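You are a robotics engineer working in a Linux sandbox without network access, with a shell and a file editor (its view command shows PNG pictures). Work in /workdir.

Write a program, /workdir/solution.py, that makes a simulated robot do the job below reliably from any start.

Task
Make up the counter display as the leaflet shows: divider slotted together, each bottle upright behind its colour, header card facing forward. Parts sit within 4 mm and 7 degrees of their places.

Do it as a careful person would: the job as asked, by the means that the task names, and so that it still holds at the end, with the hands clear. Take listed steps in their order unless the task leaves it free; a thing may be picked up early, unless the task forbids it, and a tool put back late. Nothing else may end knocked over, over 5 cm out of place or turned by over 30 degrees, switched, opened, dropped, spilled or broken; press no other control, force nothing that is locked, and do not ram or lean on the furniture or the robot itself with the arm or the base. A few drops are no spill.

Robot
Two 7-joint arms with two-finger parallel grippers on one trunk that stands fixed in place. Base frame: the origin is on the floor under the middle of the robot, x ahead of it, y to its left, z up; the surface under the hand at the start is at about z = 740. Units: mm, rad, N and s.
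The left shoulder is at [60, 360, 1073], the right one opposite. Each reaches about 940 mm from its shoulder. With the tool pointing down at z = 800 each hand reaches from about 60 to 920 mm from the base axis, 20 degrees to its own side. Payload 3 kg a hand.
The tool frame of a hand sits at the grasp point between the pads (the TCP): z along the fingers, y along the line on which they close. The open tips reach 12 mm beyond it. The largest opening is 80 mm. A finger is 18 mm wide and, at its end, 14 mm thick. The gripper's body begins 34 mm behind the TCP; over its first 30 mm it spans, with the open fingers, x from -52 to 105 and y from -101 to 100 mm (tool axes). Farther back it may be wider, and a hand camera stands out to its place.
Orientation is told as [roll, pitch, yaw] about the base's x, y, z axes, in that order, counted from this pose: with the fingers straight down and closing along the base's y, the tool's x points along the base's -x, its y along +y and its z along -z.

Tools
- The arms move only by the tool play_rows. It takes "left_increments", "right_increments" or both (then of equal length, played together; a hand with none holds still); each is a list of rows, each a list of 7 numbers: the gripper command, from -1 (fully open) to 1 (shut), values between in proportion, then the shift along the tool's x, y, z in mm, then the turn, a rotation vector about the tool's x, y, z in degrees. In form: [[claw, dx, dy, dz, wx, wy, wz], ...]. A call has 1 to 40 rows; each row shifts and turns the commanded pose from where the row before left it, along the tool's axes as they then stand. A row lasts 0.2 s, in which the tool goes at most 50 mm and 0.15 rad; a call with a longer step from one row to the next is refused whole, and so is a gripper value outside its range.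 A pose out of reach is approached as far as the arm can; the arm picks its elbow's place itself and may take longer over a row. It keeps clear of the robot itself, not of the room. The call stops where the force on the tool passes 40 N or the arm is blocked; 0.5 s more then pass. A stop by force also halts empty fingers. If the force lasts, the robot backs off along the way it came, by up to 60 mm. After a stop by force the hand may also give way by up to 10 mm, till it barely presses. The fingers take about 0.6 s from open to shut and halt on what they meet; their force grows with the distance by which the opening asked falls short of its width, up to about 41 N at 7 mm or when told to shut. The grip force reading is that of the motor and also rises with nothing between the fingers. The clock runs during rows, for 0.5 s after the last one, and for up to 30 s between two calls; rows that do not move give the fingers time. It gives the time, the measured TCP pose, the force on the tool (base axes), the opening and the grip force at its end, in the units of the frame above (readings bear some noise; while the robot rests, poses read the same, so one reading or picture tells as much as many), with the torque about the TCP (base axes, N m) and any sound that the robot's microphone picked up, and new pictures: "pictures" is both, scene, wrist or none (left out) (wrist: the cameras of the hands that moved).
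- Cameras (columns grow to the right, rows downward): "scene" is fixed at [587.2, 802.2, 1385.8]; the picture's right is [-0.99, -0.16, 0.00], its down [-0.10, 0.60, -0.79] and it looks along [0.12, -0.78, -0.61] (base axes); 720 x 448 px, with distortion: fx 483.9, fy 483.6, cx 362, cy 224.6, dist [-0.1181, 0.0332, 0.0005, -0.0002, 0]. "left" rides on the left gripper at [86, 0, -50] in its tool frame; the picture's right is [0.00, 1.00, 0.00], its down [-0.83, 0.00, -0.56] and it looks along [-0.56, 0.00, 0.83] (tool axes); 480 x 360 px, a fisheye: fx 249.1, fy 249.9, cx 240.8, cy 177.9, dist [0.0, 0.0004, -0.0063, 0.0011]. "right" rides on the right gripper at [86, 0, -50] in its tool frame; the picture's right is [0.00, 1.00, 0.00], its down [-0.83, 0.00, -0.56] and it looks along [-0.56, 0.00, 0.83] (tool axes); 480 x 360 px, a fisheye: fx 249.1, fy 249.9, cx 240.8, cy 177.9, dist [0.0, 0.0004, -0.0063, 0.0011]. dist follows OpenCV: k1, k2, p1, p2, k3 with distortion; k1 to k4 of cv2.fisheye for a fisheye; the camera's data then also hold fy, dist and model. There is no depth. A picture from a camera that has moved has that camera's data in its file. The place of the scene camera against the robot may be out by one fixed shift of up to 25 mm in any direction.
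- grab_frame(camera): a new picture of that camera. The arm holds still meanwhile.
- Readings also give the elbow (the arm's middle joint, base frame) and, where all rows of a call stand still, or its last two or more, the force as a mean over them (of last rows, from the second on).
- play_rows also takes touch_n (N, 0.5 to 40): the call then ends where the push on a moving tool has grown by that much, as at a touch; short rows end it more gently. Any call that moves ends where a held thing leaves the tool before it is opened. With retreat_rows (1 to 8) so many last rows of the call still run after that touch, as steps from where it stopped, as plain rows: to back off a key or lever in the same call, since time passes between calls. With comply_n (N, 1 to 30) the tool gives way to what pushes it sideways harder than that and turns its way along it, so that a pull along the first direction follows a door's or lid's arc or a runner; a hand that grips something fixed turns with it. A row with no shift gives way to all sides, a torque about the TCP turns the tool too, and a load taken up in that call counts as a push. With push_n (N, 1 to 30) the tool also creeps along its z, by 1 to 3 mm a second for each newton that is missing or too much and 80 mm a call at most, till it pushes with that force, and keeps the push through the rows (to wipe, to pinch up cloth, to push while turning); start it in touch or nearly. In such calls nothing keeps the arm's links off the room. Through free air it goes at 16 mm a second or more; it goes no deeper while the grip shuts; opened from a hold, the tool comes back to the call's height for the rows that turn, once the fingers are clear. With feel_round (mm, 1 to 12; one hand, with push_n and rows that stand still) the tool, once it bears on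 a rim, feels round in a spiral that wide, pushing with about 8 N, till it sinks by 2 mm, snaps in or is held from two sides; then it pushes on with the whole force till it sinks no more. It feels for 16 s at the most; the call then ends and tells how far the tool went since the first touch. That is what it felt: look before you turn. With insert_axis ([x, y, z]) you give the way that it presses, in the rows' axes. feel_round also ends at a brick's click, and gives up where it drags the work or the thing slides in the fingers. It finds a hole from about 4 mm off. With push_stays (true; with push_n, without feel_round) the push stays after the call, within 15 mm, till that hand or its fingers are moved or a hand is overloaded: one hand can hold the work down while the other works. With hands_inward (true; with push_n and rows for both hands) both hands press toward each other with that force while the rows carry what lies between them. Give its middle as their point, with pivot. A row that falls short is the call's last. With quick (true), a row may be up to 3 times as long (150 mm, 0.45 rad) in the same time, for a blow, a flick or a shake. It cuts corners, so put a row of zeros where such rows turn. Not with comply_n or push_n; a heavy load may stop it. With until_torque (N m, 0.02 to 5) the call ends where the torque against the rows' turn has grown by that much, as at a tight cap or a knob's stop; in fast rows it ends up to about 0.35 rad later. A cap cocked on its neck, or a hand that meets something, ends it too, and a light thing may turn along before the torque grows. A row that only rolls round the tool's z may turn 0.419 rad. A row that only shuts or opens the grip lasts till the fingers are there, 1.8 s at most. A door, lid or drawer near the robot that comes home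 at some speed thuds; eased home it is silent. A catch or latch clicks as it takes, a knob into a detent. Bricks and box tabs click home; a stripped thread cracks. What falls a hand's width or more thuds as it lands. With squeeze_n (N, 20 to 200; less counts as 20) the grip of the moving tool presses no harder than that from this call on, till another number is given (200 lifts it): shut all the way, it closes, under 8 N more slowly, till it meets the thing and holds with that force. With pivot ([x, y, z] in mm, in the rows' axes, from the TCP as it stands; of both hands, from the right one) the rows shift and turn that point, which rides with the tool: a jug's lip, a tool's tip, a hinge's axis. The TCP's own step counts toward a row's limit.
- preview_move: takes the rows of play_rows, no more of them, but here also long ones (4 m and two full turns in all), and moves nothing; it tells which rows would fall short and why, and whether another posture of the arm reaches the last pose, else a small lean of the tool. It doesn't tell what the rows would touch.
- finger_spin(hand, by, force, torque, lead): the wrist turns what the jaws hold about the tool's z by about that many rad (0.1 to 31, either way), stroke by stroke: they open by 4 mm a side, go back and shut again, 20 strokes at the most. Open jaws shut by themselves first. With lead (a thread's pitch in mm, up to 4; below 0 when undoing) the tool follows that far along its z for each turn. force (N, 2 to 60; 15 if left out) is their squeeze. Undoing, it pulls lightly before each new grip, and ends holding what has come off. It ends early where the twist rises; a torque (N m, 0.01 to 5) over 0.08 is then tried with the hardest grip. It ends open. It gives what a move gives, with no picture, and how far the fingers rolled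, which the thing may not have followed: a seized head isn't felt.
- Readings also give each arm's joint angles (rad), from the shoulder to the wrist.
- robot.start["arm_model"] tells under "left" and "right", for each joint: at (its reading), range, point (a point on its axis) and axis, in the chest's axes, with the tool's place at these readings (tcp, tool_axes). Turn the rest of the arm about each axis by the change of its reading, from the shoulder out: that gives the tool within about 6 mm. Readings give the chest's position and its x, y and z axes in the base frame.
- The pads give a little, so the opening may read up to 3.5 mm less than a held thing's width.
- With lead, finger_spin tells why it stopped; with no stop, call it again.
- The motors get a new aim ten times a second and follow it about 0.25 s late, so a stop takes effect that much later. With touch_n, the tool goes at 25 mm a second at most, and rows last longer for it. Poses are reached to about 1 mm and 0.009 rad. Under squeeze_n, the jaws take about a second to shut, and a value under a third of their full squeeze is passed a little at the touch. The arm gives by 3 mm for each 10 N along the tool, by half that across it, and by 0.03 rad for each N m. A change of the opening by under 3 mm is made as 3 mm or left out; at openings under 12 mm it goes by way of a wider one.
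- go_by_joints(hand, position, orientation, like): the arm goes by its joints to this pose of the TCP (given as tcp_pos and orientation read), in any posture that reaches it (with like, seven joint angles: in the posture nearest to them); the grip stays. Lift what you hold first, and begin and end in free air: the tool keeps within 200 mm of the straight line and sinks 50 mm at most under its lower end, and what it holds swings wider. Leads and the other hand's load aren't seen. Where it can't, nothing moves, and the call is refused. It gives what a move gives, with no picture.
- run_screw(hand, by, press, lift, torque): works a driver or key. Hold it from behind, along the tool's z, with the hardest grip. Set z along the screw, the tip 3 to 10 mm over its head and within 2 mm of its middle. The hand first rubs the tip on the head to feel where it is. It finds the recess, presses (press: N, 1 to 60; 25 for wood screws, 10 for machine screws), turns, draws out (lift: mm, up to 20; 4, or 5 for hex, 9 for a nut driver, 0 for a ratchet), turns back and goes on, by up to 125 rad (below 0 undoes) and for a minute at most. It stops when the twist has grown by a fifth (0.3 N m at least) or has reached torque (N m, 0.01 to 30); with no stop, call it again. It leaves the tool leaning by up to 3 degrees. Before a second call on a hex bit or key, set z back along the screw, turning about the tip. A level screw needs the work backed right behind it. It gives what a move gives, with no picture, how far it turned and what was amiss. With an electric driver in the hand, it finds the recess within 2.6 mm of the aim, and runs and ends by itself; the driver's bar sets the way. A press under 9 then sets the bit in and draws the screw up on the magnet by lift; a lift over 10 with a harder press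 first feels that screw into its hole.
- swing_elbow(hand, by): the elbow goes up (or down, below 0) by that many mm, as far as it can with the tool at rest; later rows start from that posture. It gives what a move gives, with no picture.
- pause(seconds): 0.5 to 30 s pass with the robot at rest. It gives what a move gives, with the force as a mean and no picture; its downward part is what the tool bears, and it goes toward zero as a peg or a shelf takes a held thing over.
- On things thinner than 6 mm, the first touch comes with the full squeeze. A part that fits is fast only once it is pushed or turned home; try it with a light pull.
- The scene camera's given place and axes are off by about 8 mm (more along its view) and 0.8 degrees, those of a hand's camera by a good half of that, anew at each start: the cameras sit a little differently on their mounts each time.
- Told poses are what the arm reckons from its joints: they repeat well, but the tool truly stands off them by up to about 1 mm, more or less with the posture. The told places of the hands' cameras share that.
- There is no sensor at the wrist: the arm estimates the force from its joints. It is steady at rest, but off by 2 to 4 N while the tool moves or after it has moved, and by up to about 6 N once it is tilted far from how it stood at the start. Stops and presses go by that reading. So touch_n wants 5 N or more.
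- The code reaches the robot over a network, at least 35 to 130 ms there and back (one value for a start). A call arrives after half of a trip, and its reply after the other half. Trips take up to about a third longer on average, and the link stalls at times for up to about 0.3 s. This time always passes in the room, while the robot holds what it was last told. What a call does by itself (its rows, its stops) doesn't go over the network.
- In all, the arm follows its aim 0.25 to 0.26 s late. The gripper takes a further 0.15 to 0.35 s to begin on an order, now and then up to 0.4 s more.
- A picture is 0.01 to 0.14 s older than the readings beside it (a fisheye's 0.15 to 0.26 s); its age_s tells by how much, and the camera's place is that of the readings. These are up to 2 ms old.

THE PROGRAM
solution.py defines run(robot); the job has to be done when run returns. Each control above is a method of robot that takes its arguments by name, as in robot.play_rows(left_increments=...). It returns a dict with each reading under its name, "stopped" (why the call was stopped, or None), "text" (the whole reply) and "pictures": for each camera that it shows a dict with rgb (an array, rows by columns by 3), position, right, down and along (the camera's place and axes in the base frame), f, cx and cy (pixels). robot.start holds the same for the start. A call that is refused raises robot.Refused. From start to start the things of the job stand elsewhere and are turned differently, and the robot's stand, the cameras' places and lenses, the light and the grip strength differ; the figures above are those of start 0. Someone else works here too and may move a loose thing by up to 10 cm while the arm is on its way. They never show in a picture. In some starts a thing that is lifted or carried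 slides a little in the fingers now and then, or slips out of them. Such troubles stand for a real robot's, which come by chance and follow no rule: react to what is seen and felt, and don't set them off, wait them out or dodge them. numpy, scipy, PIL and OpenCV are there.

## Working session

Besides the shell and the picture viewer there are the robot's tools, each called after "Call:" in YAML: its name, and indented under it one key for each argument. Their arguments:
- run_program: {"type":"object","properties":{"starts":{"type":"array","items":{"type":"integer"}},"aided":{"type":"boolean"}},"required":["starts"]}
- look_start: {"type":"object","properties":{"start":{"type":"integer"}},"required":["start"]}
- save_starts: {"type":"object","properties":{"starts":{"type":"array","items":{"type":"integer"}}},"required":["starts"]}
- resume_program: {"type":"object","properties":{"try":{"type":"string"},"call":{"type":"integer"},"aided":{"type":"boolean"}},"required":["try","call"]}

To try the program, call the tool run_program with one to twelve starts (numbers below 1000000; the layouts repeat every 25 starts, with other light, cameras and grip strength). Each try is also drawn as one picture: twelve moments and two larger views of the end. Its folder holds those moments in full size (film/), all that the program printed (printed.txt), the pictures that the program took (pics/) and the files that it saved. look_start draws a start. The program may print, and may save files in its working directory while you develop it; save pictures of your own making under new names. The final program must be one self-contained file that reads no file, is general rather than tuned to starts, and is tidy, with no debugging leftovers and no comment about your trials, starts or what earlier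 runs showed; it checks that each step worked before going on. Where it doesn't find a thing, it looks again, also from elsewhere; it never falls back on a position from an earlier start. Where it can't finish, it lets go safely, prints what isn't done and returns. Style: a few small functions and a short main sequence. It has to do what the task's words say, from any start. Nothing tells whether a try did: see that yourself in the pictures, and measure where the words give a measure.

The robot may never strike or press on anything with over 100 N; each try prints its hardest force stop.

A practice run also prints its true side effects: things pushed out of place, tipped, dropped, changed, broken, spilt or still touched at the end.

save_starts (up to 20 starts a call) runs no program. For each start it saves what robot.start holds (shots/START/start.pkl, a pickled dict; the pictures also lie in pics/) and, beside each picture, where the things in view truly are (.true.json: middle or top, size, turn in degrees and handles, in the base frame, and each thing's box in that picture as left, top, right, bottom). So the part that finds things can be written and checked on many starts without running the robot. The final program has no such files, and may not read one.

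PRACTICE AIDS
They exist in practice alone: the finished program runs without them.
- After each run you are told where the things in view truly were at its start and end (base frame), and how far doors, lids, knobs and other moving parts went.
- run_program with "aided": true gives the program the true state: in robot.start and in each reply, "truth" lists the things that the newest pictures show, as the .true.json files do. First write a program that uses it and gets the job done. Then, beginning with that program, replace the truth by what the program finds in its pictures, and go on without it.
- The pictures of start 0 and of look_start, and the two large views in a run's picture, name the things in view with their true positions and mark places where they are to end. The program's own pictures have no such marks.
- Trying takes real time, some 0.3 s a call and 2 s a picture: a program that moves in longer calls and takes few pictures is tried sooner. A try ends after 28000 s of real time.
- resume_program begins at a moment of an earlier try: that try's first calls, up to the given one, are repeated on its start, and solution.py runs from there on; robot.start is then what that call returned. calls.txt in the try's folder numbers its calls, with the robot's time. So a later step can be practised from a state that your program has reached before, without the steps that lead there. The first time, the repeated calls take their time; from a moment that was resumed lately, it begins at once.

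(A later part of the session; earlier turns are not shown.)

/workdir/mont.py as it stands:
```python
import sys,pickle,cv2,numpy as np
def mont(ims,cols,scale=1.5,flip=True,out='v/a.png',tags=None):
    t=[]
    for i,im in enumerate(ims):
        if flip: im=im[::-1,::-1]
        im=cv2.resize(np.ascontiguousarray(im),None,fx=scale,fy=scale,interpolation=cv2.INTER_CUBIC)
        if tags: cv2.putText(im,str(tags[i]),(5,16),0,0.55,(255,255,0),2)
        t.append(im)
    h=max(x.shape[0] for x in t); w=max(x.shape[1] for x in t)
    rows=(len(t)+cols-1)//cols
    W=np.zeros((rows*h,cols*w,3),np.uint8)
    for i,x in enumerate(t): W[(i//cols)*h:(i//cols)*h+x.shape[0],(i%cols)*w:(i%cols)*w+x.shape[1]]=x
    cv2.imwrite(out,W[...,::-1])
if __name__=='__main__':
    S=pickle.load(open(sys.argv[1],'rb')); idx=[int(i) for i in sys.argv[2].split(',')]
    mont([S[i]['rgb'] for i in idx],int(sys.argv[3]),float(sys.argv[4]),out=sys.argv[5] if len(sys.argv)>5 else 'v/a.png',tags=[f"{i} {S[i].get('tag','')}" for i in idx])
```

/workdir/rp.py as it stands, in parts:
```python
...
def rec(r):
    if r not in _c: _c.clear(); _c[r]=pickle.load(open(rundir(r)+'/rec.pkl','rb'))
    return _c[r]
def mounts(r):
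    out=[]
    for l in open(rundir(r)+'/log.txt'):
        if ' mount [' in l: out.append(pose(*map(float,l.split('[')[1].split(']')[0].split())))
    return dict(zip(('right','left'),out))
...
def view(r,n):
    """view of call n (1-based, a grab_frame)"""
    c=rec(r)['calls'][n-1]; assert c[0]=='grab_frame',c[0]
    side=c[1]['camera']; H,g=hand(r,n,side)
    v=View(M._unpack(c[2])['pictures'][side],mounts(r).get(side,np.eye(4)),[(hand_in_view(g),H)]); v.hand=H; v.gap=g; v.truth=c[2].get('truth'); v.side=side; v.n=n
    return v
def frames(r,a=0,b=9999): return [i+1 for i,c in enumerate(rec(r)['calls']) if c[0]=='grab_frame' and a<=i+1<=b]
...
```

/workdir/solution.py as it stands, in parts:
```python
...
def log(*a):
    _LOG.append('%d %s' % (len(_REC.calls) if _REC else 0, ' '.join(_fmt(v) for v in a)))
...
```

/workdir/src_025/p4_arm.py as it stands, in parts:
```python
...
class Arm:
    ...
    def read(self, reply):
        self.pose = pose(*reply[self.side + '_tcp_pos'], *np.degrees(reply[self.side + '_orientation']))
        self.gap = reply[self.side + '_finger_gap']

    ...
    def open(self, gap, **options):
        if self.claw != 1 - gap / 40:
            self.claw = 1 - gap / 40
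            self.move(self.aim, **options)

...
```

Call:
run_program:
  starts: [0,1,2,4,5,6,9,13,16,18,22,23]
  aided: true

```text
start 0: the program ran to its end; ended at 455 s after 302 calls; force stops 0; side effects: none; picture: runs/026_start0/film.png
truly, at the start (base frame, mm): counter box middle [808.0, 113.0, 771.0], turned -12.0 degrees; long divider strip middle [765.0, 358.0, 777.0], turned -76.0 degrees; short divider strip middle [605.0, 318.0, 777.0], turned -76.0 degrees; short divider strip middle [659.0, 332.0, 777.0], turned -76.0 degrees; short divider strip middle [712.0, 345.0, 777.0], turned -76.0 degrees; header card middle [817.0, 371.0, 833.0], turned -76.0 degrees; blue display bottle middle [670.0, -41.0, 797.0], turned -144.0 degrees; white display bottle middle [588.0, -137.0, 797.0], turned -75.0 degrees; pink display bottle middle [623.0, -311.0, 797.0], turned -90.0 degrees; orange display bottle middle [734.0, -136.0, 797.0], turned -116.0 degrees; blue display bottle middle [740.0, -295.0, 797.0], turned -93.0 degrees; white display bottle middle [889.0, -102.0, 797.0], turned -61.0 degrees; orange display bottle middle [860.0, -213.0, 797.0], turned -103.0 degrees; pink display bottle middle [904.0, -302.0, 797.0], turned -80.0 degrees; purple display bottle middle [725.0, -232.0, 797.0], turned -67.0 degrees; strip stand middle [712.0, 345.0, 752.0], turned -76.0 degrees
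truly, at the end (base frame, mm): counter box middle [627.0, 86.0, 771.0], turned -46.0 degrees; long divider strip middle [676.0, 185.0, 766.0], turned -60.0 degrees; short divider strip middle [520.0, 192.0, 777.0], turned -61.0 degrees; short divider strip middle [569.0, 217.0, 777.0], turned -61.0 degrees; short divider strip middle [616.0, 244.0, 777.0], turned -61.0 degrees; header card middle [676.0, 191.0, 793.0], turned -44.0 degrees; blue display bottle middle [670.0, -41.0, 797.0], turned -144.0 degrees; white display bottle middle [588.0, -137.0, 797.0], turned -75.0 degrees; pink display bottle middle [623.0, -311.0, 797.0], turned -90.0 degrees; orange display bottle middle [734.0, -136.0, 797.0], turned -116.0 degrees; blue display bottle middle [740.0, -295.0, 797.0], turned -93.0 degrees; white display bottle middle [889.0, -102.0, 797.0], turned -61.0 degrees; orange display bottle middle [860.0, -213.0, 797.0], turned -103.0 degrees; pink display bottle middle [904.0, -302.0, 797.0], turned -80.0 degrees

start 1: the program ran to its end; ended at 477 s after 326 calls; force stops 0; side effects: none; picture: runs/026_start1/film.png
truly, at the start (base frame, mm): counter box middle [808.0, 72.0, 771.0], turned -19.0 degrees; long divider strip middle [784.0, 254.0, 777.0], turned -75.0 degrees; short divider strip middle [624.0, 211.0, 777.0], turned -75.0 degrees; short divider strip middle [677.0, 225.0, 777.0], turned -75.0 degrees; short divider strip middle [731.0, 240.0, 777.0], turned -75.0 degrees; header card middle [835.0, 268.0, 833.0], turned -75.0 degrees; blue display bottle middle [764.0, -75.0, 797.0], turned 147.0 degrees; white display bottle middle [656.0, -202.0, 797.0], turned -86.0 degrees; pink display bottle middle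 [565.0, -374.0, 797.0], turned -99.0 degrees; orange display bottle middle [670.0, -98.0, 797.0], turned -97.0 degrees; blue display bottle middle [693.0, -419.0, 797.0], turned -62.0 degrees; white display bottle middle [846.0, -209.0, 797.0], turned -87.0 degrees; orange display bottle middle [733.0, -186.0, 797.0], turned -128.0 degrees; pink display bottle middle [887.0, -395.0, 797.0], turned -47.0 degrees; purple display bottle middle [725.0, -282.0, 797.0], turned -67.0 degrees; strip stand middle [731.0, 240.0, 752.0], turned -75.0 degrees
truly, at the end (base frame, mm): counter box middle [641.0, 50.0, 771.0], turned -17.0 degrees; long divider strip middle [782.0, 2.0, 771.0], turned -15.0 degrees; short divider strip middle [723.0, -64.0, 765.0], turned 29.0 degrees; short divider strip middle [642.0, 138.0, 741.0], turned -20.0 degrees; header card middle [666.0, 77.0, 804.0], turned -28.0 degrees; blue display bottle middle [862.0, -171.0, 759.0], turned -101.0 degrees; white display bottle middle [656.0, -202.0, 797.0], turned -86.0 degrees; pink display bottle middle [565.0, -374.0, 797.0], turned -99.0 degrees; orange display bottle middle [669.0, -98.0, 797.0], turned -97.0 degrees; blue display bottle middle [693.0, -419.0, 797.0], turned -62.0 degrees; white display bottle middle [846.0, -210.0, 797.0], turned -88.0 degrees; orange display bottle middle [733.0, -186.0, 797.0], turned -128.0 degrees; pink display bottle middle [887.0, -395.0, 797.0], turned -47.0 degrees

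start 2: the program ran to its end; ended at 509 s after 336 calls; force stops 0; side effects: none; picture: runs/026_start2/film.png
truly, at the start (base frame, mm): counter box middle [770.0, -114.0, 771.0], turned 15.0 degrees; long divider strip middle [820.0, 210.0, 777.0], turned -85.0 degrees; short divider strip middle [655.0, 195.0, 777.0], turned -85.0 degrees; short divider strip middle [710.0, 200.0, 777.0], turned -85.0 degrees; short divider strip middle [765.0, 205.0, 777.0], turned -85.0 degrees; header card middle [873.0, 214.0, 833.0], turned -85.0 degrees; blue display bottle middle [752.0, -237.0, 797.0], turned -97.0 degrees; white display bottle middle [598.0, -310.0, 797.0], turned 24.0 degrees; pink display bottle middle [599.0, -452.0, 797.0], turned -126.0 degrees; orange display bottle middle [601.0, -182.0, 797.0], turned -135.0 degrees; blue display bottle middle [679.0, -465.0, 797.0], turned 173.0 degrees; white display bottle middle [825.0, -241.0, 797.0], turned -92.0 degrees; orange display bottle middle [746.0, -302.0, 797.0], turned -76.0 degrees; pink display bottle middle [777.0, -476.0, 797.0], turned -35.0 degrees; purple display bottle middle [725.0, -382.0, 797.0], turned -67.0 degrees; strip stand middle [765.0, 205.0, 752.0], turned -85.0 degrees
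truly, at the end (base frame, mm): counter box middle [648.0, -45.0, 771.0], turned 15.0 degrees; long divider strip middle [608.0, -55.0, 775.0], turned 4.0 degrees; short divider strip middle [684.0, -40.0, 756.0], turned -3.0 degrees; short divider strip middle [637.0, 140.0, 756.0], turned -53.0 degrees; short divider strip middle [647.0, 55.0, 741.0], turned -13.0 degrees; header card middle [741.0, -89.0, 785.0], turned 0.0 degrees; blue display bottle middle [752.0, -237.0, 797.0], turned -97.0 degrees; white display bottle middle [598.0, -310.0, 797.0], turned 24.0 degrees; pink display bottle middle [599.0, -452.0, 797.0], turned -126.0 degrees; orange display bottle middle [601.0, -182.0, 797.0], turned -135.0 degrees; blue display bottle middle [679.0, -465.0, 797.0], turned 173.0 degrees; white display bottle middle [825.0, -241.0, 797.0], turned -92.0 degrees; orange display bottle middle [746.0, -302.0, 797.0], turned -76.0 degrees; pink display bottle middle [777.0, -476.0, 797.0], turned -35.0 degrees; purple display bottle middle [725.0, -382.0, 797.0], turned -67.0 degrees

start 4: the program ran to its end; ended at 412 s after 289 calls; force stops 0; side effects: none; picture: runs/026_start4/film.png
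truly, at the start (base frame, mm): counter box middle [605.0, -41.0, 771.0], turned 46.0 degrees; long divider strip middle [543.0, 309.0, 777.0], turned -69.0 degrees; short divider strip middle [389.0, 249.0, 777.0], turned -69.0 degrees; short divider strip middle [441.0, 269.0, 777.0], turned -69.0 degrees; short divider strip middle [492.0, 289.0, 777.0], turned -69.0 degrees; header card middle [593.0, 329.0, 833.0], turned -69.0 degrees; blue display bottle middle [461.0, -109.0, 797.0], turned -119.0 degrees; white display bottle middle [429.0, -226.0, 797.0], turned -87.0 degrees; pink display bottle middle [421.0, -295.0, 797.0], turned -119.0 degrees; orange display bottle middle [500.0, -200.0, 797.0], turned -114.0 degrees; blue display bottle middle [501.0, -402.0, 797.0], turned -100.0 degrees; white display bottle middle [620.0, -204.0, 797.0], turned -118.0 degrees; orange display bottle middle [679.0, -297.0, 797.0], turned -112.0 degrees; pink display bottle middle [666.0, -390.0, 797.0], turned 55.0 degrees; purple display bottle middle [525.0, -282.0, 797.0], turned -67.0 degrees; strip stand middle [492.0, 289.0, 752.0], turned -69.0 degrees
truly, at the end (base frame, mm): counter box middle [605.0, -41.0, 771.0], turned 46.0 degrees; long divider strip middle [520.0, 139.0, 741.0], turned -39.0 degrees; short divider strip middle [507.0, 117.0, 747.0], turned -24.0 degrees; short divider strip middle [516.0, 146.0, 744.0], turned -23.0 degrees; short divider strip middle [567.0, 73.0, 747.0], turned -14.0 degrees; header card middle [657.0, 445.0, 746.0], turned -69.0 degrees; blue display bottle middle [461.0, -109.0, 797.0], turned -119.0 degrees; white display bottle middle [429.0, -226.0, 797.0], turned -87.0 degrees; pink display bottle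 middle [421.0, -295.0, 797.0], turned -119.0 degrees; orange display bottle middle [500.0, -200.0, 797.0], turned -114.0 degrees; blue display bottle middle [501.0, -402.0, 797.0], turned -100.0 degrees; white display bottle middle [620.0, -204.0, 797.0], turned -118.0 degrees; orange display bottle middle [679.0, -297.0, 797.0], turned -112.0 degrees; pink display bottle middle [666.0, -390.0, 797.0], turned 55.0 degrees; purple display bottle middle [525.0, -282.0, 797.0], turned -67.0 degrees; strip stand middle [496.0, 292.0, 752.0], turned -68.0 degrees

start 5: the program ran to its end; ended at 487 s after 335 calls; force stops 0; side effects: none; picture: runs/026_start5/film.png
truly, at the start (base frame, mm): counter box middle [770.0, -122.0, 771.0], turned -17.0 degrees; long divider strip middle [790.0, 183.0, 777.0], turned -75.0 degrees; short divider strip middle [631.0, 140.0, 777.0], turned -75.0 degrees; short divider strip middle [684.0, 154.0, 777.0], turned -75.0 degrees; short divider strip middle [737.0, 169.0, 777.0], turned -75.0 degrees; header card middle [842.0, 197.0, 833.0], turned -75.0 degrees; blue display bottle middle [616.0, -237.0, 797.0], turned -125.0 degrees; white display bottle middle [586.0, -332.0, 797.0], turned -52.0 degrees; pink display bottle middle [603.0, -412.0, 797.0], turned -117.0 degrees; orange display bottle middle [698.0, -289.0, 797.0], turned -102.0 degrees; blue display bottle middle [700.0, -502.0, 797.0], turned 42.0 degrees; white display bottle middle [839.0, -297.0, 797.0], turned 73.0 degrees; orange display bottle middle [927.0, -315.0, 797.0], turned -112.0 degrees; pink display bottle middle [815.0, -509.0, 797.0], turned -154.0 degrees; purple display bottle middle [725.0, -382.0, 797.0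], turned -67.0 degrees
truly, at the end (base frame, mm): counter box middle [667.0, -53.0, 771.0], turned -18.0 degrees; long divider strip middle [705.0, 100.0, 767.0], turned -75.0 degrees; short divider strip middle [621.0, 71.0, 769.0], turned -48.0 degrees; short divider strip middle [667.0, 148.0, 778.0], turned -75.0 degrees; short divider strip middle [637.0, -59.0, 745.0], turned -22.0 degrees; header card middle [726.0, 197.0, 783.0], turned -70.0 degrees; blue display bottle middle [616.0, -237.0, 797.0], turned -125.0 degrees; white display bottle middle [586.0, -332.0, 797.0], turned -52.0 degrees; pink display bottle middle [603.0, -412.0, 797.0], turned -117.0 degrees; orange display bottle middle [698.0, -289.0, 797.0], turned -102.0 degrees; blue display bottle middle [700.0, -502.0, 797.0], turned 42.0 degrees; white display bottle middle [839.0, -297.0, 797.0], turned 73.0 degrees; orange display bottle middle [927.0, -315.0, 797.0], turned -112.0 degrees; pink display bottle middle [815.0, -509.0, 797.0], turned -154.0 degrees; purple display bottle middle [725.0, -382.0, 797.0], turned -67.0 degrees

start 6: the program ran to its end; ended at 498 s after 312 calls; force stops 0; side effects: none; picture: runs/026_start6/film.png
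truly, at the start (base frame, mm): counter box middle [744.0, 64.0, 771.0], turned 131.0 degrees; long divider strip middle [806.0, 312.0, 777.0], turned -60.0 degrees; short divider strip middle [662.0, 230.0, 777.0], turned -60.0 degrees; short divider strip middle [710.0, 258.0, 777.0], turned -60.0 degrees; short divider strip middle [758.0, 285.0, 777.0], turned -60.0 degrees; header card middle [852.0, 339.0, 833.0], turned -60.0 degrees; blue display bottle middle [674.0, -144.0, 797.0], turned -128.0 degrees; white display bottle middle [660.0, -220.0, 797.0], turned -76.0 degrees; pink display bottle middle [671.0, -306.0, 797.0], turned -53.0 degrees; orange display bottle middle [772.0, -109.0, 797.0], turned -104.0 degrees; blue display bottle middle [776.0, -359.0, 797.0], turned -74.0 degrees; white display bottle middle [886.0, -90.0, 797.0], turned -96.0 degrees; orange display bottle middle [894.0, -226.0, 797.0], turned -83.0 degrees; pink display bottle middle [920.0, -333.0, 797.0], turned -38.0 degrees; purple display bottle middle [775.0, -232.0, 797.0], turned -67.0 degrees; strip stand middle [758.0, 285.0, 752.0], turned -60.0 degrees
truly, at the end (base frame, mm): counter box middle [673.0, -6.0, 771.0], turned 71.0 degrees; long divider strip middle [744.0, 240.0, 769.0], turned -60.0 degrees; short divider strip middle [670.0, 99.0, 769.0], turned -19.0 degrees; short divider strip middle [709.0, 255.0, 777.0], turned -60.0 degrees; short divider strip middle [783.0, 290.0, 766.0], turned -57.0 degrees; header card middle [756.0, 258.0, 793.0], turned -48.0 degrees; blue display bottle middle [674.0, -144.0, 797.0], turned -128.0 degrees; white display bottle middle [660.0, -220.0, 797.0], turned -76.0 degrees; pink display bottle middle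 [671.0, -306.0, 797.0], turned -53.0 degrees; orange display bottle middle [772.0, -109.0, 797.0], turned -104.0 degrees; blue display bottle middle [776.0, -359.0, 797.0], turned -74.0 degrees; white display bottle middle [886.0, -90.0, 797.0], turned -96.0 degrees; orange display bottle middle [894.0, -226.0, 797.0], turned -83.0 degrees; pink display bottle middle [920.0, -333.0, 797.0], turned -38.0 degrees

start 9: the program ran to its end; ended at 550 s after 351 calls; force stops 0; side effects: none; picture: runs/026_start9/film.png
truly, at the start (base frame, mm): counter box middle [760.0, 134.0, 771.0], turned 174.0 degrees; long divider strip middle [875.0, 406.0, 777.0], turned -120.0 degrees; short divider strip middle [732.0, 490.0, 777.0], turned -120.0 degrees; short divider strip middle [780.0, 462.0, 777.0], turned -120.0 degrees; short divider strip middle [827.0, 434.0, 777.0], turned -120.0 degrees; header card middle [921.0, 379.0, 833.0], turned -120.0 degrees; blue display bottle middle [633.0, 16.0, 797.0], turned -139.0 degrees; white display bottle middle [637.0, -173.0, 797.0], turned -44.0 degrees; pink display bottle middle [646.0, -308.0, 797.0], turned -82.0 degrees; orange display bottle middle [665.0, -83.0, 797.0], turned -128.0 degrees; blue display bottle middle [725.0, -249.0, 797.0], turned -94.0 degrees; white display bottle middle [804.0, -37.0, 797.0], turned -72.0 degrees; orange display bottle middle [824.0, -164.0, 797.0], turned -142.0 degrees; pink display bottle middle [938.0, -160.0, 797.0], turned -90.0 degrees; purple display bottle middle [725.0, -182.0, 797.0], turned -67.0 degrees; strip stand middle [827.0, 434.0, 752.0], turned -120.0 degrees
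truly, at the end (base frame, mm): counter box middle [640.0, 54.0, 771.0], turned -96.0 degrees; long divider strip middle [592.0, 217.0, 741.0], turned -31.0 degrees; short divider strip middle [560.0, 278.0, 744.0], turned -52.0 degrees; short divider strip middle [593.0, 569.0, 777.0], turned -120.0 degrees; short divider strip middle [657.0, 488.0, 762.0], turned -113.0 degrees; header card middle [782.0, 572.0, 839.0], turned -120.0 degrees; blue display bottle middle [755.0, -119.0, 797.0], turned -154.0 degrees; white display bottle middle [637.0, -173.0, 797.0], turned -44.0 degrees; pink display bottle middle [646.0, -308.0, 797.0], turned -82.0 degrees; orange display bottle middle [665.0, -83.0, 797.0], turned -128.0 degrees; blue display bottle middle [725.0, -249.0, 797.0], turned -94.0 degrees; white display bottle middle [804.0, -37.0, 797.0], turned -72.0 degrees; orange display bottle middle [824.0, -164.0, 797.0], turned -142.0 degrees; pink display bottle middle [938.0, -160.0, 797.0], turned -90.0 degrees; strip stand middle [641.0, 542.0, 752.0], turned -120.0 degrees

start 13: the program ran to its end; ended at 468 s after 326 calls; force stops 0; side effects: none; picture: runs/026_start13/film.png
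truly, at the start (base frame, mm): counter box middle [733.0, -54.0, 771.0], turned -162.0 degrees; long divider strip middle [866.0, 152.0, 777.0], turned -103.0 degrees; short divider strip middle [705.0, 189.0, 777.0], turned -103.0 degrees; short divider strip middle [759.0, 176.0, 777.0], turned -103.0 degrees; short divider strip middle [812.0, 164.0, 777.0], turned -103.0 degrees; header card middle [918.0, 140.0, 833.0], turned -103.0 degrees; blue display bottle middle [731.0, -198.0, 797.0], turned -104.0 degrees; white display bottle middle [649.0, -393.0, 797.0], turned -93.0 degrees; pink display bottle middle [583.0, -437.0, 797.0], turned -78.0 degrees; orange display bottle middle [630.0, -284.0, 797.0], turned -100.0 degrees; blue display bottle middle [700.0, -456.0, 797.0], turned -74.0 degrees; white display bottle middle [801.0, -243.0, 797.0], turned -97.0 degrees; orange display bottle middle [816.0, -344.0, 797.0], turned -99.0 degrees; pink display bottle middle [817.0, -453.0, 797.0], turned -35.0 degrees; purple display bottle middle [725.0, -382.0, 797.0], turned -67.0 degrees; strip stand middle [812.0, 164.0, 752.0], turned -103.0 degrees
truly, at the end (base frame, mm): counter box middle [682.0, -24.0, 771.0], turned -102.0 degrees; long divider strip middle [657.0, 120.0, 802.0], turned -72.0 degrees; short divider strip middle [673.0, 8.0, 787.0], turned -111.0 degrees; short divider strip middle [627.0, 207.0, 777.0], turned -103.0 degrees; short divider strip middle [679.0, 190.0, 781.0], turned -103.0 degrees; header card middle [751.0, 64.0, 799.0], turned -41.0 degrees; blue display bottle middle [731.0, -198.0, 797.0], turned -104.0 degrees; white display bottle middle [649.0, -393.0, 797.0], turned -93.0 degrees; pink display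 bottle middle [583.0, -437.0, 797.0], turned -78.0 degrees; orange display bottle middle [630.0, -284.0, 797.0], turned -100.0 degrees; blue display bottle middle [700.0, -456.0, 797.0], turned -74.0 degrees; white display bottle middle [801.0, -243.0, 797.0], turned -97.0 degrees; orange display bottle middle [816.0, -344.0, 797.0], turned -99.0 degrees; pink display bottle middle [817.0, -453.0, 797.0], turned -35.0 degrees; purple display bottle middle [725.0, -382.0, 797.0], turned -67.0 degrees

start 16: the program ran to its end; ended at 473 s after 311 calls; force stops 0; side effects: none; picture: runs/026_start16/film.png
truly, at the start (base frame, mm): counter box middle [669.0, -39.0, 771.0], turned -93.0 degrees; long divider strip middle [796.0, 205.0, 777.0], turned -121.0 degrees; short divider strip middle [654.0, 289.0, 777.0], turned -121.0 degrees; short divider strip middle [702.0, 261.0, 777.0], turned -121.0 degrees; short divider strip middle [749.0, 233.0, 777.0], turned -121.0 degrees; header card middle [842.0, 178.0, 833.0], turned -121.0 degrees; blue display bottle middle [703.0, -223.0, 797.0], turned -151.0 degrees; white display bottle middle [606.0, -370.0, 797.0], turned -103.0 degrees; pink display bottle middle [615.0, -471.0, 797.0], turned -88.0 degrees; orange display bottle middle [658.0, -294.0, 797.0], turned -74.0 degrees; blue display bottle middle [695.0, -479.0, 797.0], turned -96.0 degrees; white display bottle middle [853.0, -218.0, 797.0], turned -86.0 degrees; orange display bottle middle [808.0, -367.0, 797.0], turned 124.0 degrees; pink display bottle middle [796.0, -498.0, 797.0], turned -99.0 degrees; strip stand middle [749.0, 233.0, 752.0], turned -121.0 degrees
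truly, at the end (base frame, mm): counter box middle [669.0, -39.0, 771.0], turned -93.0 degrees; long divider strip middle [649.0, 132.0, 769.0], turned -60.0 degrees; short divider strip middle [662.0, -36.0, 797.0], turned -2.0 degrees; short divider strip middle [615.0, 297.0, 765.0], turned -121.0 degrees; short divider strip middle [681.0, 258.0, 765.0], turned -116.0 degrees; header card middle [866.0, 217.0, 741.0], turned -103.0 degrees; blue display bottle middle [703.0, -223.0, 797.0], turned -151.0 degrees; white display bottle middle [606.0, -370.0, 797.0], turned -103.0 degrees; pink display bottle middle [615.0, -471.0, 797.0], turned -88.0 degrees; orange display bottle middle [658.0, -294.0, 797.0], turned -74.0 degrees; blue display bottle middle [695.0, -479.0, 797.0], turned -96.0 degrees; white display bottle middle [853.0, -218.0, 797.0], turned -86.0 degrees; orange display bottle middle [808.0, -367.0, 797.0], turned 124.0 degrees; pink display bottle middle [796.0, -498.0, 797.0], turned -99.0 degrees; purple display bottle middle [675.0, -382.0, 797.0], turned -67.0 degrees

start 18: the program ran to its end; ended at 475 s after 331 calls; force stops 0; side effects: none; picture: runs/026_start18/film.png
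truly, at the start (base frame, mm): counter box middle [782.0, 11.0, 771.0], turned -24.0 degrees; long divider strip middle [836.0, 267.0, 777.0], turned -82.0 degrees; short divider strip middle [673.0, 246.0, 777.0], turned -82.0 degrees; short divider strip middle [727.0, 253.0, 777.0], turned -82.0 degrees; short divider strip middle [782.0, 260.0, 777.0], turned -82.0 degrees; header card middle [889.0, 274.0, 833.0], turned -82.0 degrees; blue display bottle middle [620.0, -146.0, 797.0], turned -117.0 degrees; white display bottle middle [598.0, -327.0, 797.0], turned 13.0 degrees; pink display bottle middle [759.0, -483.0, 797.0], turned -88.0 degrees; orange display bottle middle [809.0, -131.0, 797.0], turned -72.0 degrees; blue display bottle middle [609.0, -411.0, 797.0], turned 14.0 degrees; white display bottle middle [914.0, -121.0, 797.0], turned -114.0 degrees; orange display bottle middle [849.0, -275.0, 797.0], turned -96.0 degrees; pink display bottle middle [929.0, -372.0, 797.0], turned -42.0 degrees; purple display bottle middle [725.0, -332.0, 797.0], turned -67.0 degrees; strip stand middle [782.0, 260.0, 752.0], turned -82.0 degrees
truly, at the end (base frame, mm): counter box middle [682.0, 1.0, 771.0], turned -24.0 degrees; long divider strip middle [747.0, 258.0, 765.0], turned -82.0 degrees; short divider strip middle [586.0, 171.0, 741.0], turned -49.0 degrees; short divider strip middle [660.0, -5.0, 748.0], turned -21.0 degrees; header card middle [767.0, 67.0, 781.0], turned -24.0 degrees; blue display bottle middle [620.0, -146.0, 797.0], turned -117.0 degrees; white display bottle middle [598.0, -327.0, 797.0], turned 13.0 degrees; pink display bottle middle [759.0, -483.0, 797.0], turned -88.0 degrees; orange display bottle middle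 [809.0, -131.0, 797.0], turned -72.0 degrees; blue display bottle middle [609.0, -411.0, 797.0], turned 14.0 degrees; white display bottle middle [914.0, -121.0, 797.0], turned -114.0 degrees; orange display bottle middle [849.0, -275.0, 797.0], turned -96.0 degrees; pink display bottle middle [929.0, -372.0, 797.0], turned -42.0 degrees

start 22: the program ran to its end; ended at 480 s after 323 calls; force stops 0; side effects: none; picture: runs/026_start22/film.png
truly, at the start (base frame, mm): counter box middle [690.0, 91.0, 771.0], turned 95.0 degrees; long divider strip middle [635.0, 319.0, 777.0], turned -89.0 degrees; short divider strip middle [470.0, 316.0, 777.0], turned -89.0 degrees; short divider strip middle [525.0, 317.0, 777.0], turned -89.0 degrees; short divider strip middle [580.0, 318.0, 777.0], turned -89.0 degrees; header card middle [689.0, 320.0, 833.0], turned -89.0 degrees; blue display bottle middle [497.0, -98.0, 797.0], turned -142.0 degrees; white display bottle middle [481.0, -187.0, 797.0], turned -88.0 degrees; pink display bottle middle [555.0, -316.0, 797.0], turned -59.0 degrees; orange display bottle middle [569.0, -88.0, 797.0], turned -115.0 degrees; blue display bottle middle [553.0, -241.0, 797.0], turned -100.0 degrees; white display bottle middle [637.0, -209.0, 797.0], turned -67.0 degrees; orange display bottle middle [782.0, -274.0, 797.0], turned -37.0 degrees; pink display bottle middle [727.0, -406.0, 797.0], turned -75.0 degrees; strip stand middle [580.0, 318.0, 752.0], turned -89.0 degrees; purple display bottle middle [625.0, -282.0, 797.0], turned -67.0 degrees
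truly, at the end (base frame, mm): counter box middle [661.0, 52.0, 771.0], turned 140.0 degrees; long divider strip middle [620.0, 292.0, 765.0], turned -104.0 degrees; short divider strip middle [501.0, 308.0, 765.0], turned -89.0 degrees; short divider strip middle [634.0, 76.0, 773.0], turned -7.0 degrees; short divider strip middle [583.0, 319.0, 777.0], turned -89.0 degrees; header card middle [594.0, 416.0, 781.0], turned -88.0 degrees; blue display bottle middle [497.0, -98.0, 797.0], turned -142.0 degrees; white display bottle middle [481.0, -187.0, 797.0], turned -88.0 degrees; pink display bottle middle [555.0, -316.0, 797.0], turned -59.0 degrees; orange display bottle middle [569.0, -88.0, 797.0], turned -115.0 degrees; blue display bottle middle [553.0, -241.0, 797.0], turned -100.0 degrees; white display bottle middle [637.0, -209.0, 797.0], turned -67.0 degrees; orange display bottle middle [782.0, -274.0, 797.0], turned -37.0 degrees; pink display bottle middle [727.0, -406.0, 797.0], turned -75.0 degrees; strip stand middle [583.0, 319.0, 752.0], turned -89.0 degrees; purple display bottle middle [625.0, -282.0, 797.0], turned -67.0 degrees

start 23: the program ran to its end; ended at 497 s after 351 calls; force stops 0; side effects: none; picture: runs/026_start23/film.png
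truly, at the start (base frame, mm): counter box middle [671.0, 78.0, 771.0], turned -82.0 degrees; long divider strip middle [781.0, 248.0, 777.0], turned -89.0 degrees; short divider strip middle [616.0, 244.0, 777.0], turned -89.0 degrees; short divider strip middle [671.0, 245.0, 777.0], turned -89.0 degrees; short divider strip middle [726.0, 247.0, 777.0], turned -89.0 degrees; header card middle [834.0, 249.0, 833.0], turned -89.0 degrees; blue display bottle middle [623.0, -258.0, 797.0], turned -102.0 degrees; white display bottle middle [625.0, -332.0, 797.0], turned -75.0 degrees; pink display bottle middle [618.0, -442.0, 797.0], turned -68.0 degrees; orange display bottle middle [707.0, -125.0, 797.0], turned -120.0 degrees; blue display bottle middle [740.0, -411.0, 797.0], turned -82.0 degrees; white display bottle middle [840.0, -184.0, 797.0], turned 122.0 degrees; orange display bottle middle [825.0, -258.0, 797.0], turned 15.0 degrees; pink display bottle middle [867.0, -325.0, 797.0], turned -80.0 degrees; strip stand middle [726.0, 247.0, 752.0], turned -89.0 degrees
truly, at the end (base frame, mm): counter box middle [661.0, 68.0, 771.0], turned -67.0 degrees; long divider strip middle [757.0, 247.0, 777.0], turned -88.0 degrees; short divider strip middle [563.0, 227.0, 759.0], turned 47.0 degrees; short divider strip middle [622.0, 241.0, 774.0], turned -89.0 degrees; short divider strip middle [702.0, 246.0, 777.0], turned -89.0 degrees; header card middle [807.0, -7.0, 778.0], turned 42.0 degrees; blue display bottle middle [623.0, -258.0, 797.0], turned -102.0 degrees; white display bottle middle [625.0, -332.0, 797.0], turned -75.0 degrees; pink display bottle middle [618.0, -442.0, 797.0], turned -68.0 degrees; orange display bottle middle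 [707.0, -125.0, 797.0], turned -120.0 degrees; blue display bottle middle [740.0, -411.0, 797.0], turned -82.0 degrees; white display bottle middle [840.0, -184.0, 797.0], turned 122.0 degrees; orange display bottle middle [825.0, -258.0, 797.0], turned 15.0 degrees; pink display bottle middle [867.0, -325.0, 797.0], turned -80.0 degrees
```

```bash
cd /workdir && cat > t27.py <<'E'
from rp import *
import re
ims=[];tags=[]
for d in sorted(glob.glob('runs/026*')):
    r=d[5:]; L=open(d+'/log.txt').read(); R=rec(r)['calls']
    out=[]
    for m in re.finditer(r'(\d+) FORCED (.*?) \((.*?)\)',L):
        n=int(m[1]); fs=frames(r,n)[:8]; b={};a=[]
        old=[t for k in frames(r,0,n)[-14:] for t in R[k-1][2].get('truth') or []]
        key={'l':'long','s':'short','h':'header'}[m[2][0]]
        new={tuple(t['centre']):t for k in fs for t in R[k-1][2].get('truth') or [] if key in t['name']}
        tcp=np.array(m[3].split(),float)
        c=[t for t in new.values() if all(np.linalg.norm(np.subtract(t['centre'],o['centre']))>4 for o in old if key in o['name'])]
        out.append(m[2][0]+':'+(','.join('%d/%d'%(t['centre'][2]-740,t['tilt']) for t in c[:2]) or 'same'))
    print(r[9:],*out)
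    v=view(r,frames(r)[-1]); ims.append(v.rgb.astype(np.uint8)); tags.append(r)
mont(ims,4,0.75,True,'v/a.png',tags)
E
python t27.py
```

```text
0 l:27/46 s:same h:53/66
1 l:same s:32/76 s:25/90,1/90 s:5/90 h:64/88
13 l:63/95 s:47/90 h:59/59
16 l:29/1 s:57/35 s:32/76 s:25/90,25/90 h:1/90
18 l:31/77 s:1/90 s:5/90 s:8/90 h:41/62
2 l:35/87 s:16/90 s:16/90 s:1/90 h:45/113
22 l:25/90 s:32/76 s:25/90,33/0 h:41/90
23 l:same s:21/105 s:19/102,34/71 h:38/116
4 l:1/90 s:29/1 s:32/1 s:7/80,4/90 h:6/93
5 l:27/47 s:29/0 s:5/90 h:43/71
6 l:29/48 s:29/12 s:25/90 h:53/71
9 l:1/90 s:4/87 s:same s:22/63 h:99/10
```

View /workdir/v/a.png

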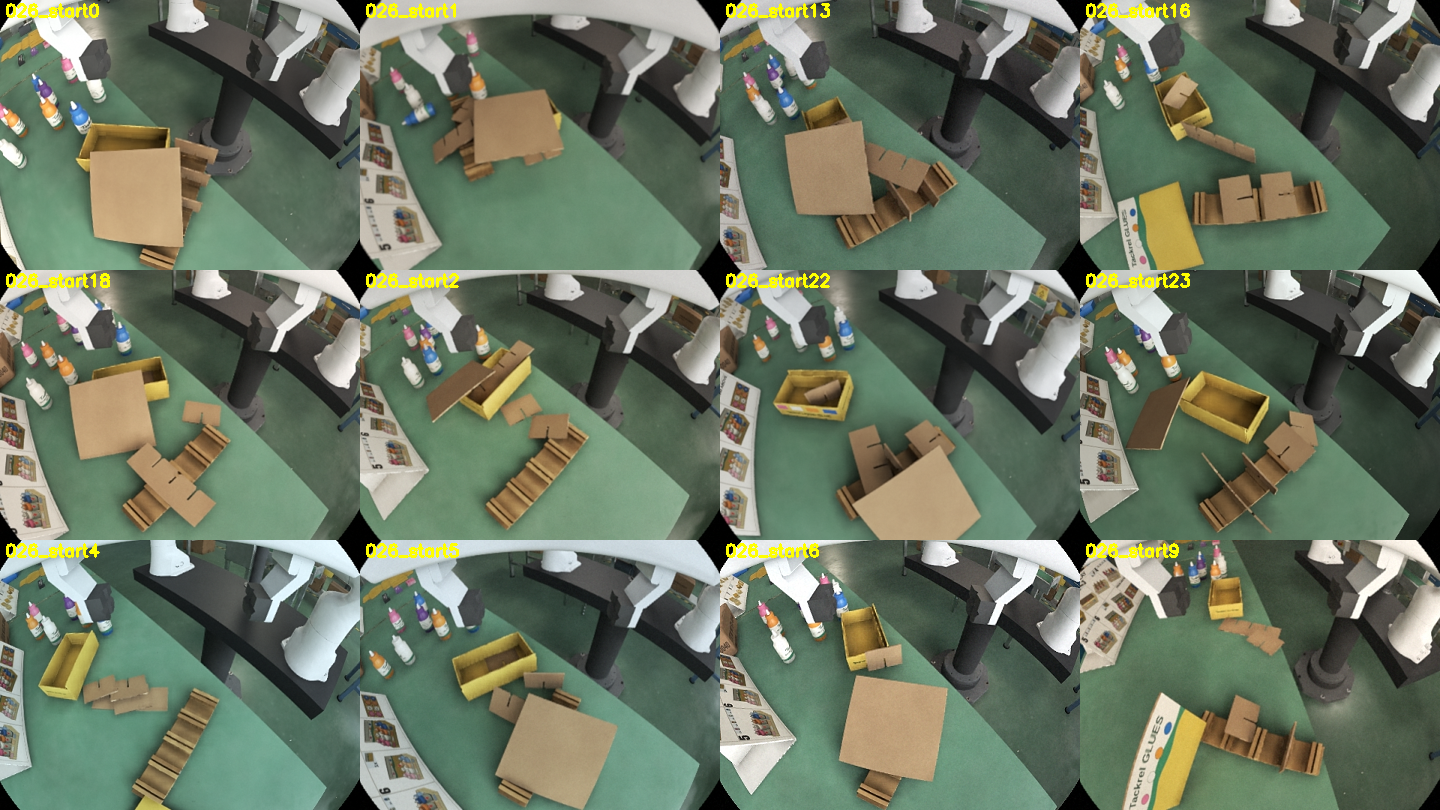

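```bash
cd /workdir && ./lg 025_start21 555 572 all | cut -c1-150; for r in 025_start20 025_start21 025_start8 025_start10 025_start12 022_start3 022_start7; do echo $r; grep -h -e 'from side' runs/$r/log.txt | sed 's/.*\] [0-9.]* \[/[/' | cut -c1-110; grep -h 'bottle free' runs/$r/log.txt | awk '{gsub(/[\[\]]/,""); if ($8>5||$8<-5||$6<-4) print}'; done
```

```text
555   l [666.0 354.9 1060.0 0.0 0.0 -0.5] e [-0.4 0.1 0.2 -0.2 -0.2 -0.4] g 2.00 F (1.90 -0.10 1.10) 
557 search stand [691.2 370.5 -92.3] 0.03
558   l [666.0 354.9 1060.0 0.0 0.0 49.5] e [0.2 0.5 0.3 -0.2 0.3 -0.3] g 2.00 F (0.70 -0.30 0.90) 
560 search stand [681.3 345.0 -104.8] 0.04
561   l [666.0 354.9 1060.0 0.0 0.0 -50.5] e [-0.5 -0.1 0.2 -0.3 0.1 0.2] g 2.00 F (1.00 -0.10 0.50) 
563 search stand [740.4 287.5 -141.5] 0.05
564   l [666.0 354.9 1060.0 0.0 0.0 99.5] e [0.6 0.6 -0.2 -0.2 0.1 -0.3] g 2.00 F (0.90 1.20 -0.50) 
566 search stand [715.0 299.6 -165.7] 0.03
567   l [666.0 354.9 1060.0 0.0 0.0 -100.5] e [-0.9 -0.4 0.0 0.2 -0.2 0.2] g 2.00 F (1.90 1.10 -1.10) 
569 search stand [717.7 253.1 -142.8] 0.07
569 STOPPED the stand is not in sight
570   l [400.0 500.0 1060.0 0.0 0.0 0.0] e [259.9 -141.9 0.6 0.1 0.1 -98.6] g 0.00 F (0.10 -0.10 -0.60) stopped in row 1 (left hand): the held thing l
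570 STOPPED something slipped out of the left hand
570 cpu 55.95
025_start20
[-55.8 0.0 -47.2 0.0 -0.0 0.0] [-52.5 -0.0 -60.9 0.0 -8.8 0.0] 0.78
[-52.5 -0.0 -60.9 0.0 -8.8 0.0] [-49.8 0.0 -62.3 0.0 -8.7 -0.0] 0.86
025_start21
[-56.3 0.0 -47.4 0.0 0.0 0.0] [-60.7 0.0 -44.7 -0.0 1.5 0.0] 0.70
[-20.6 0.0 -47.1 0.0 -0.1 0.0] [-25.5 -0.0 -43.8 0.0 1.0 0.0] 0.69
[-22.2 -1.3 -43.8 0.0 1.0 0.0] [-24.5 -1.3 -44.5 -0.0 -1.0 0.0] 0.73
[-20.6 0.0 -47.6 0.0 -0.3 0.0] [-26.5 0.0 -42.4 -0.0 3.2 0.0] 0.80
[-19.9 0.0 -46.9 0.0 -0.1 0.0] [-19.0 -0.0 -49.0 -0.0 -6.8 -0.0] 0.63
[39.9 0.0 -154.5 0.0 0.0 0.0] [23.1 0.0 -162.5 0.0 4.8 0.0] 0.50
426 bottle free -1.2 0.5 -6.3 -0.5 1.9 -0.0 0.66
429 bottle free -3.3 -0.4 -5.5 -0.3 1.6 -0.0 0.65
502 bottle free -2.1 -0.8 -1.0 -0.3 5.3 -0.0 0.63
025_start8
[-56.7 0.0 -47.2 0.0 0.1 0.0] [-56.0 -0.0 -45.5 0.0 1.3 0.0] 0.71
[-20.2 0.0 -46.6 0.0 -0.2 0.0] [-18.0 0.0 -45.0 -0.0 -0.4 -0.0] 0.70
[-20.8 0.0 -47.3 0.0 0.0 0.0] [-18.6 0.0 -45.6 -0.0 -0.4 0.0] 0.71
[-21.5 0.0 -46.9 0.0 0.2 0.0] [-20.3 0.0 -45.7 -0.0 1.4 -0.0] 0.74
[40.6 0.0 -155.1 0.0 -0.1 0.0] [39.3 0.0 -155.0 -0.0 0.5 -0.0] 0.77
446 bottle free -29.1 0.6 7.4 -0.4 16.1 -0.0 0.33
545 bottle free 6.4 -0.4 -7.7 -0.0 -4.1 0.0 0.60
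025_start10
[-55.4 0.0 -47.2 0.0 0.0 0.0] [-55.5 0.0 -44.5 0.0 1.3 0.0] 0.82
[-21.6 0.0 -46.9 0.0 0.2 0.0] [-21.4 -0.0 -44.5 0.0 1.6 0.0] 0.75
[-20.8 0.0 -46.3 0.0 -0.1 0.0] [-21.6 0.0 -44.4 -0.0 1.3 0.0] 0.69
[-21.4 0.0 -47.0 0.0 0.0 0.0] [-22.5 0.0 -43.6 -0.0 1.0 -0.0] 0.65
[-22.1 0.8 -43.6 -0.0 1.0 -0.3] [-19.4 0.8 -45.1 -0.0 0.4 -0.3] 0.69
[40.5 0.0 -154.8 0.0 -0.3 0.0] [37.2 0.0 -153.8 0.0 -0.1 -0.0] 0.72
327 bottle free 1.8 -2.3 -4.3 -0.4 0.1 -0.0 0.57
330 bottle free -3.9 -1.1 -9.5 -0.8 1.8 -0.0 0.64
372 bottle free -1.0 0.2 -4.9 -0.1 3.0 -0.0 0.73
535 bottle free -0.3 -0.6 -5.5 0.2 2.0 0.0 0.75
538 bottle free 0.5 1.1 -6.0 0.0 2.3 -0.0 0.80
025_start12
[-55.9 0.0 -46.9 0.0 0.0 0.0] [-56.5 0.0 -45.6 0.0 0.5 -0.0] 0.89
[-20.3 0.0 -47.1 0.0 -0.0 0.0] [-22.2 -0.0 -45.8 -0.0 0.6 0.0] 0.91
[-20.0 0.0 -47.1 0.0 -0.2 0.0] [-21.0 -0.0 -45.9 -0.0 0.2 -0.0] 0.92
[-21.1 0.0 -46.7 0.0 -0.0 0.0] [-22.1 -0.0 -45.7 0.0 0.4 0.0] 0.94
022_start3
[-56.2 0.0 -47.0 0.0 -0.1 0.0] [-58.2 0.0 -46.2 0.0 0.6 0.0] 0.90
[-21.2 0.0 -47.2 0.0 0.1 0.0] [-22.1 0.0 -46.6 0.0 0.5 0.0] 0.94
[-21.2 0.0 -47.2 0.0 -0.0 0.0] [-22.5 0.0 -45.4 0.0 0.7 -0.0] 0.93
[-21.0 0.0 -47.5 0.0 0.0 0.0] [-22.1 0.0 -46.9 0.0 0.5 0.0] 0.95
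[41.5 0.0 -154.5 0.0 -0.4 0.0] [41.7 0.0 -154.0 0.0 -0.4 -0.0] 0.97
022_start7
[-56.4 0.0 -47.2 0.0 -0.3 0.0] [-58.9 0.0 -44.7 0.0 0.2 0.0] 0.88
[-21.3 0.0 -47.3 0.0 0.0 0.0] [-22.1 0.0 -45.2 -0.0 1.3 0.0] 0.87
[-20.4 0.0 -47.3 0.0 -0.3 0.0] [-22.0 -0.0 -45.3 -0.0 0.2 0.0] 0.89
[-20.9 0.0 -46.2 0.0 0.2 0.0] [-21.5 0.0 -43.8 0.0 1.8 -0.0] 0.82
```

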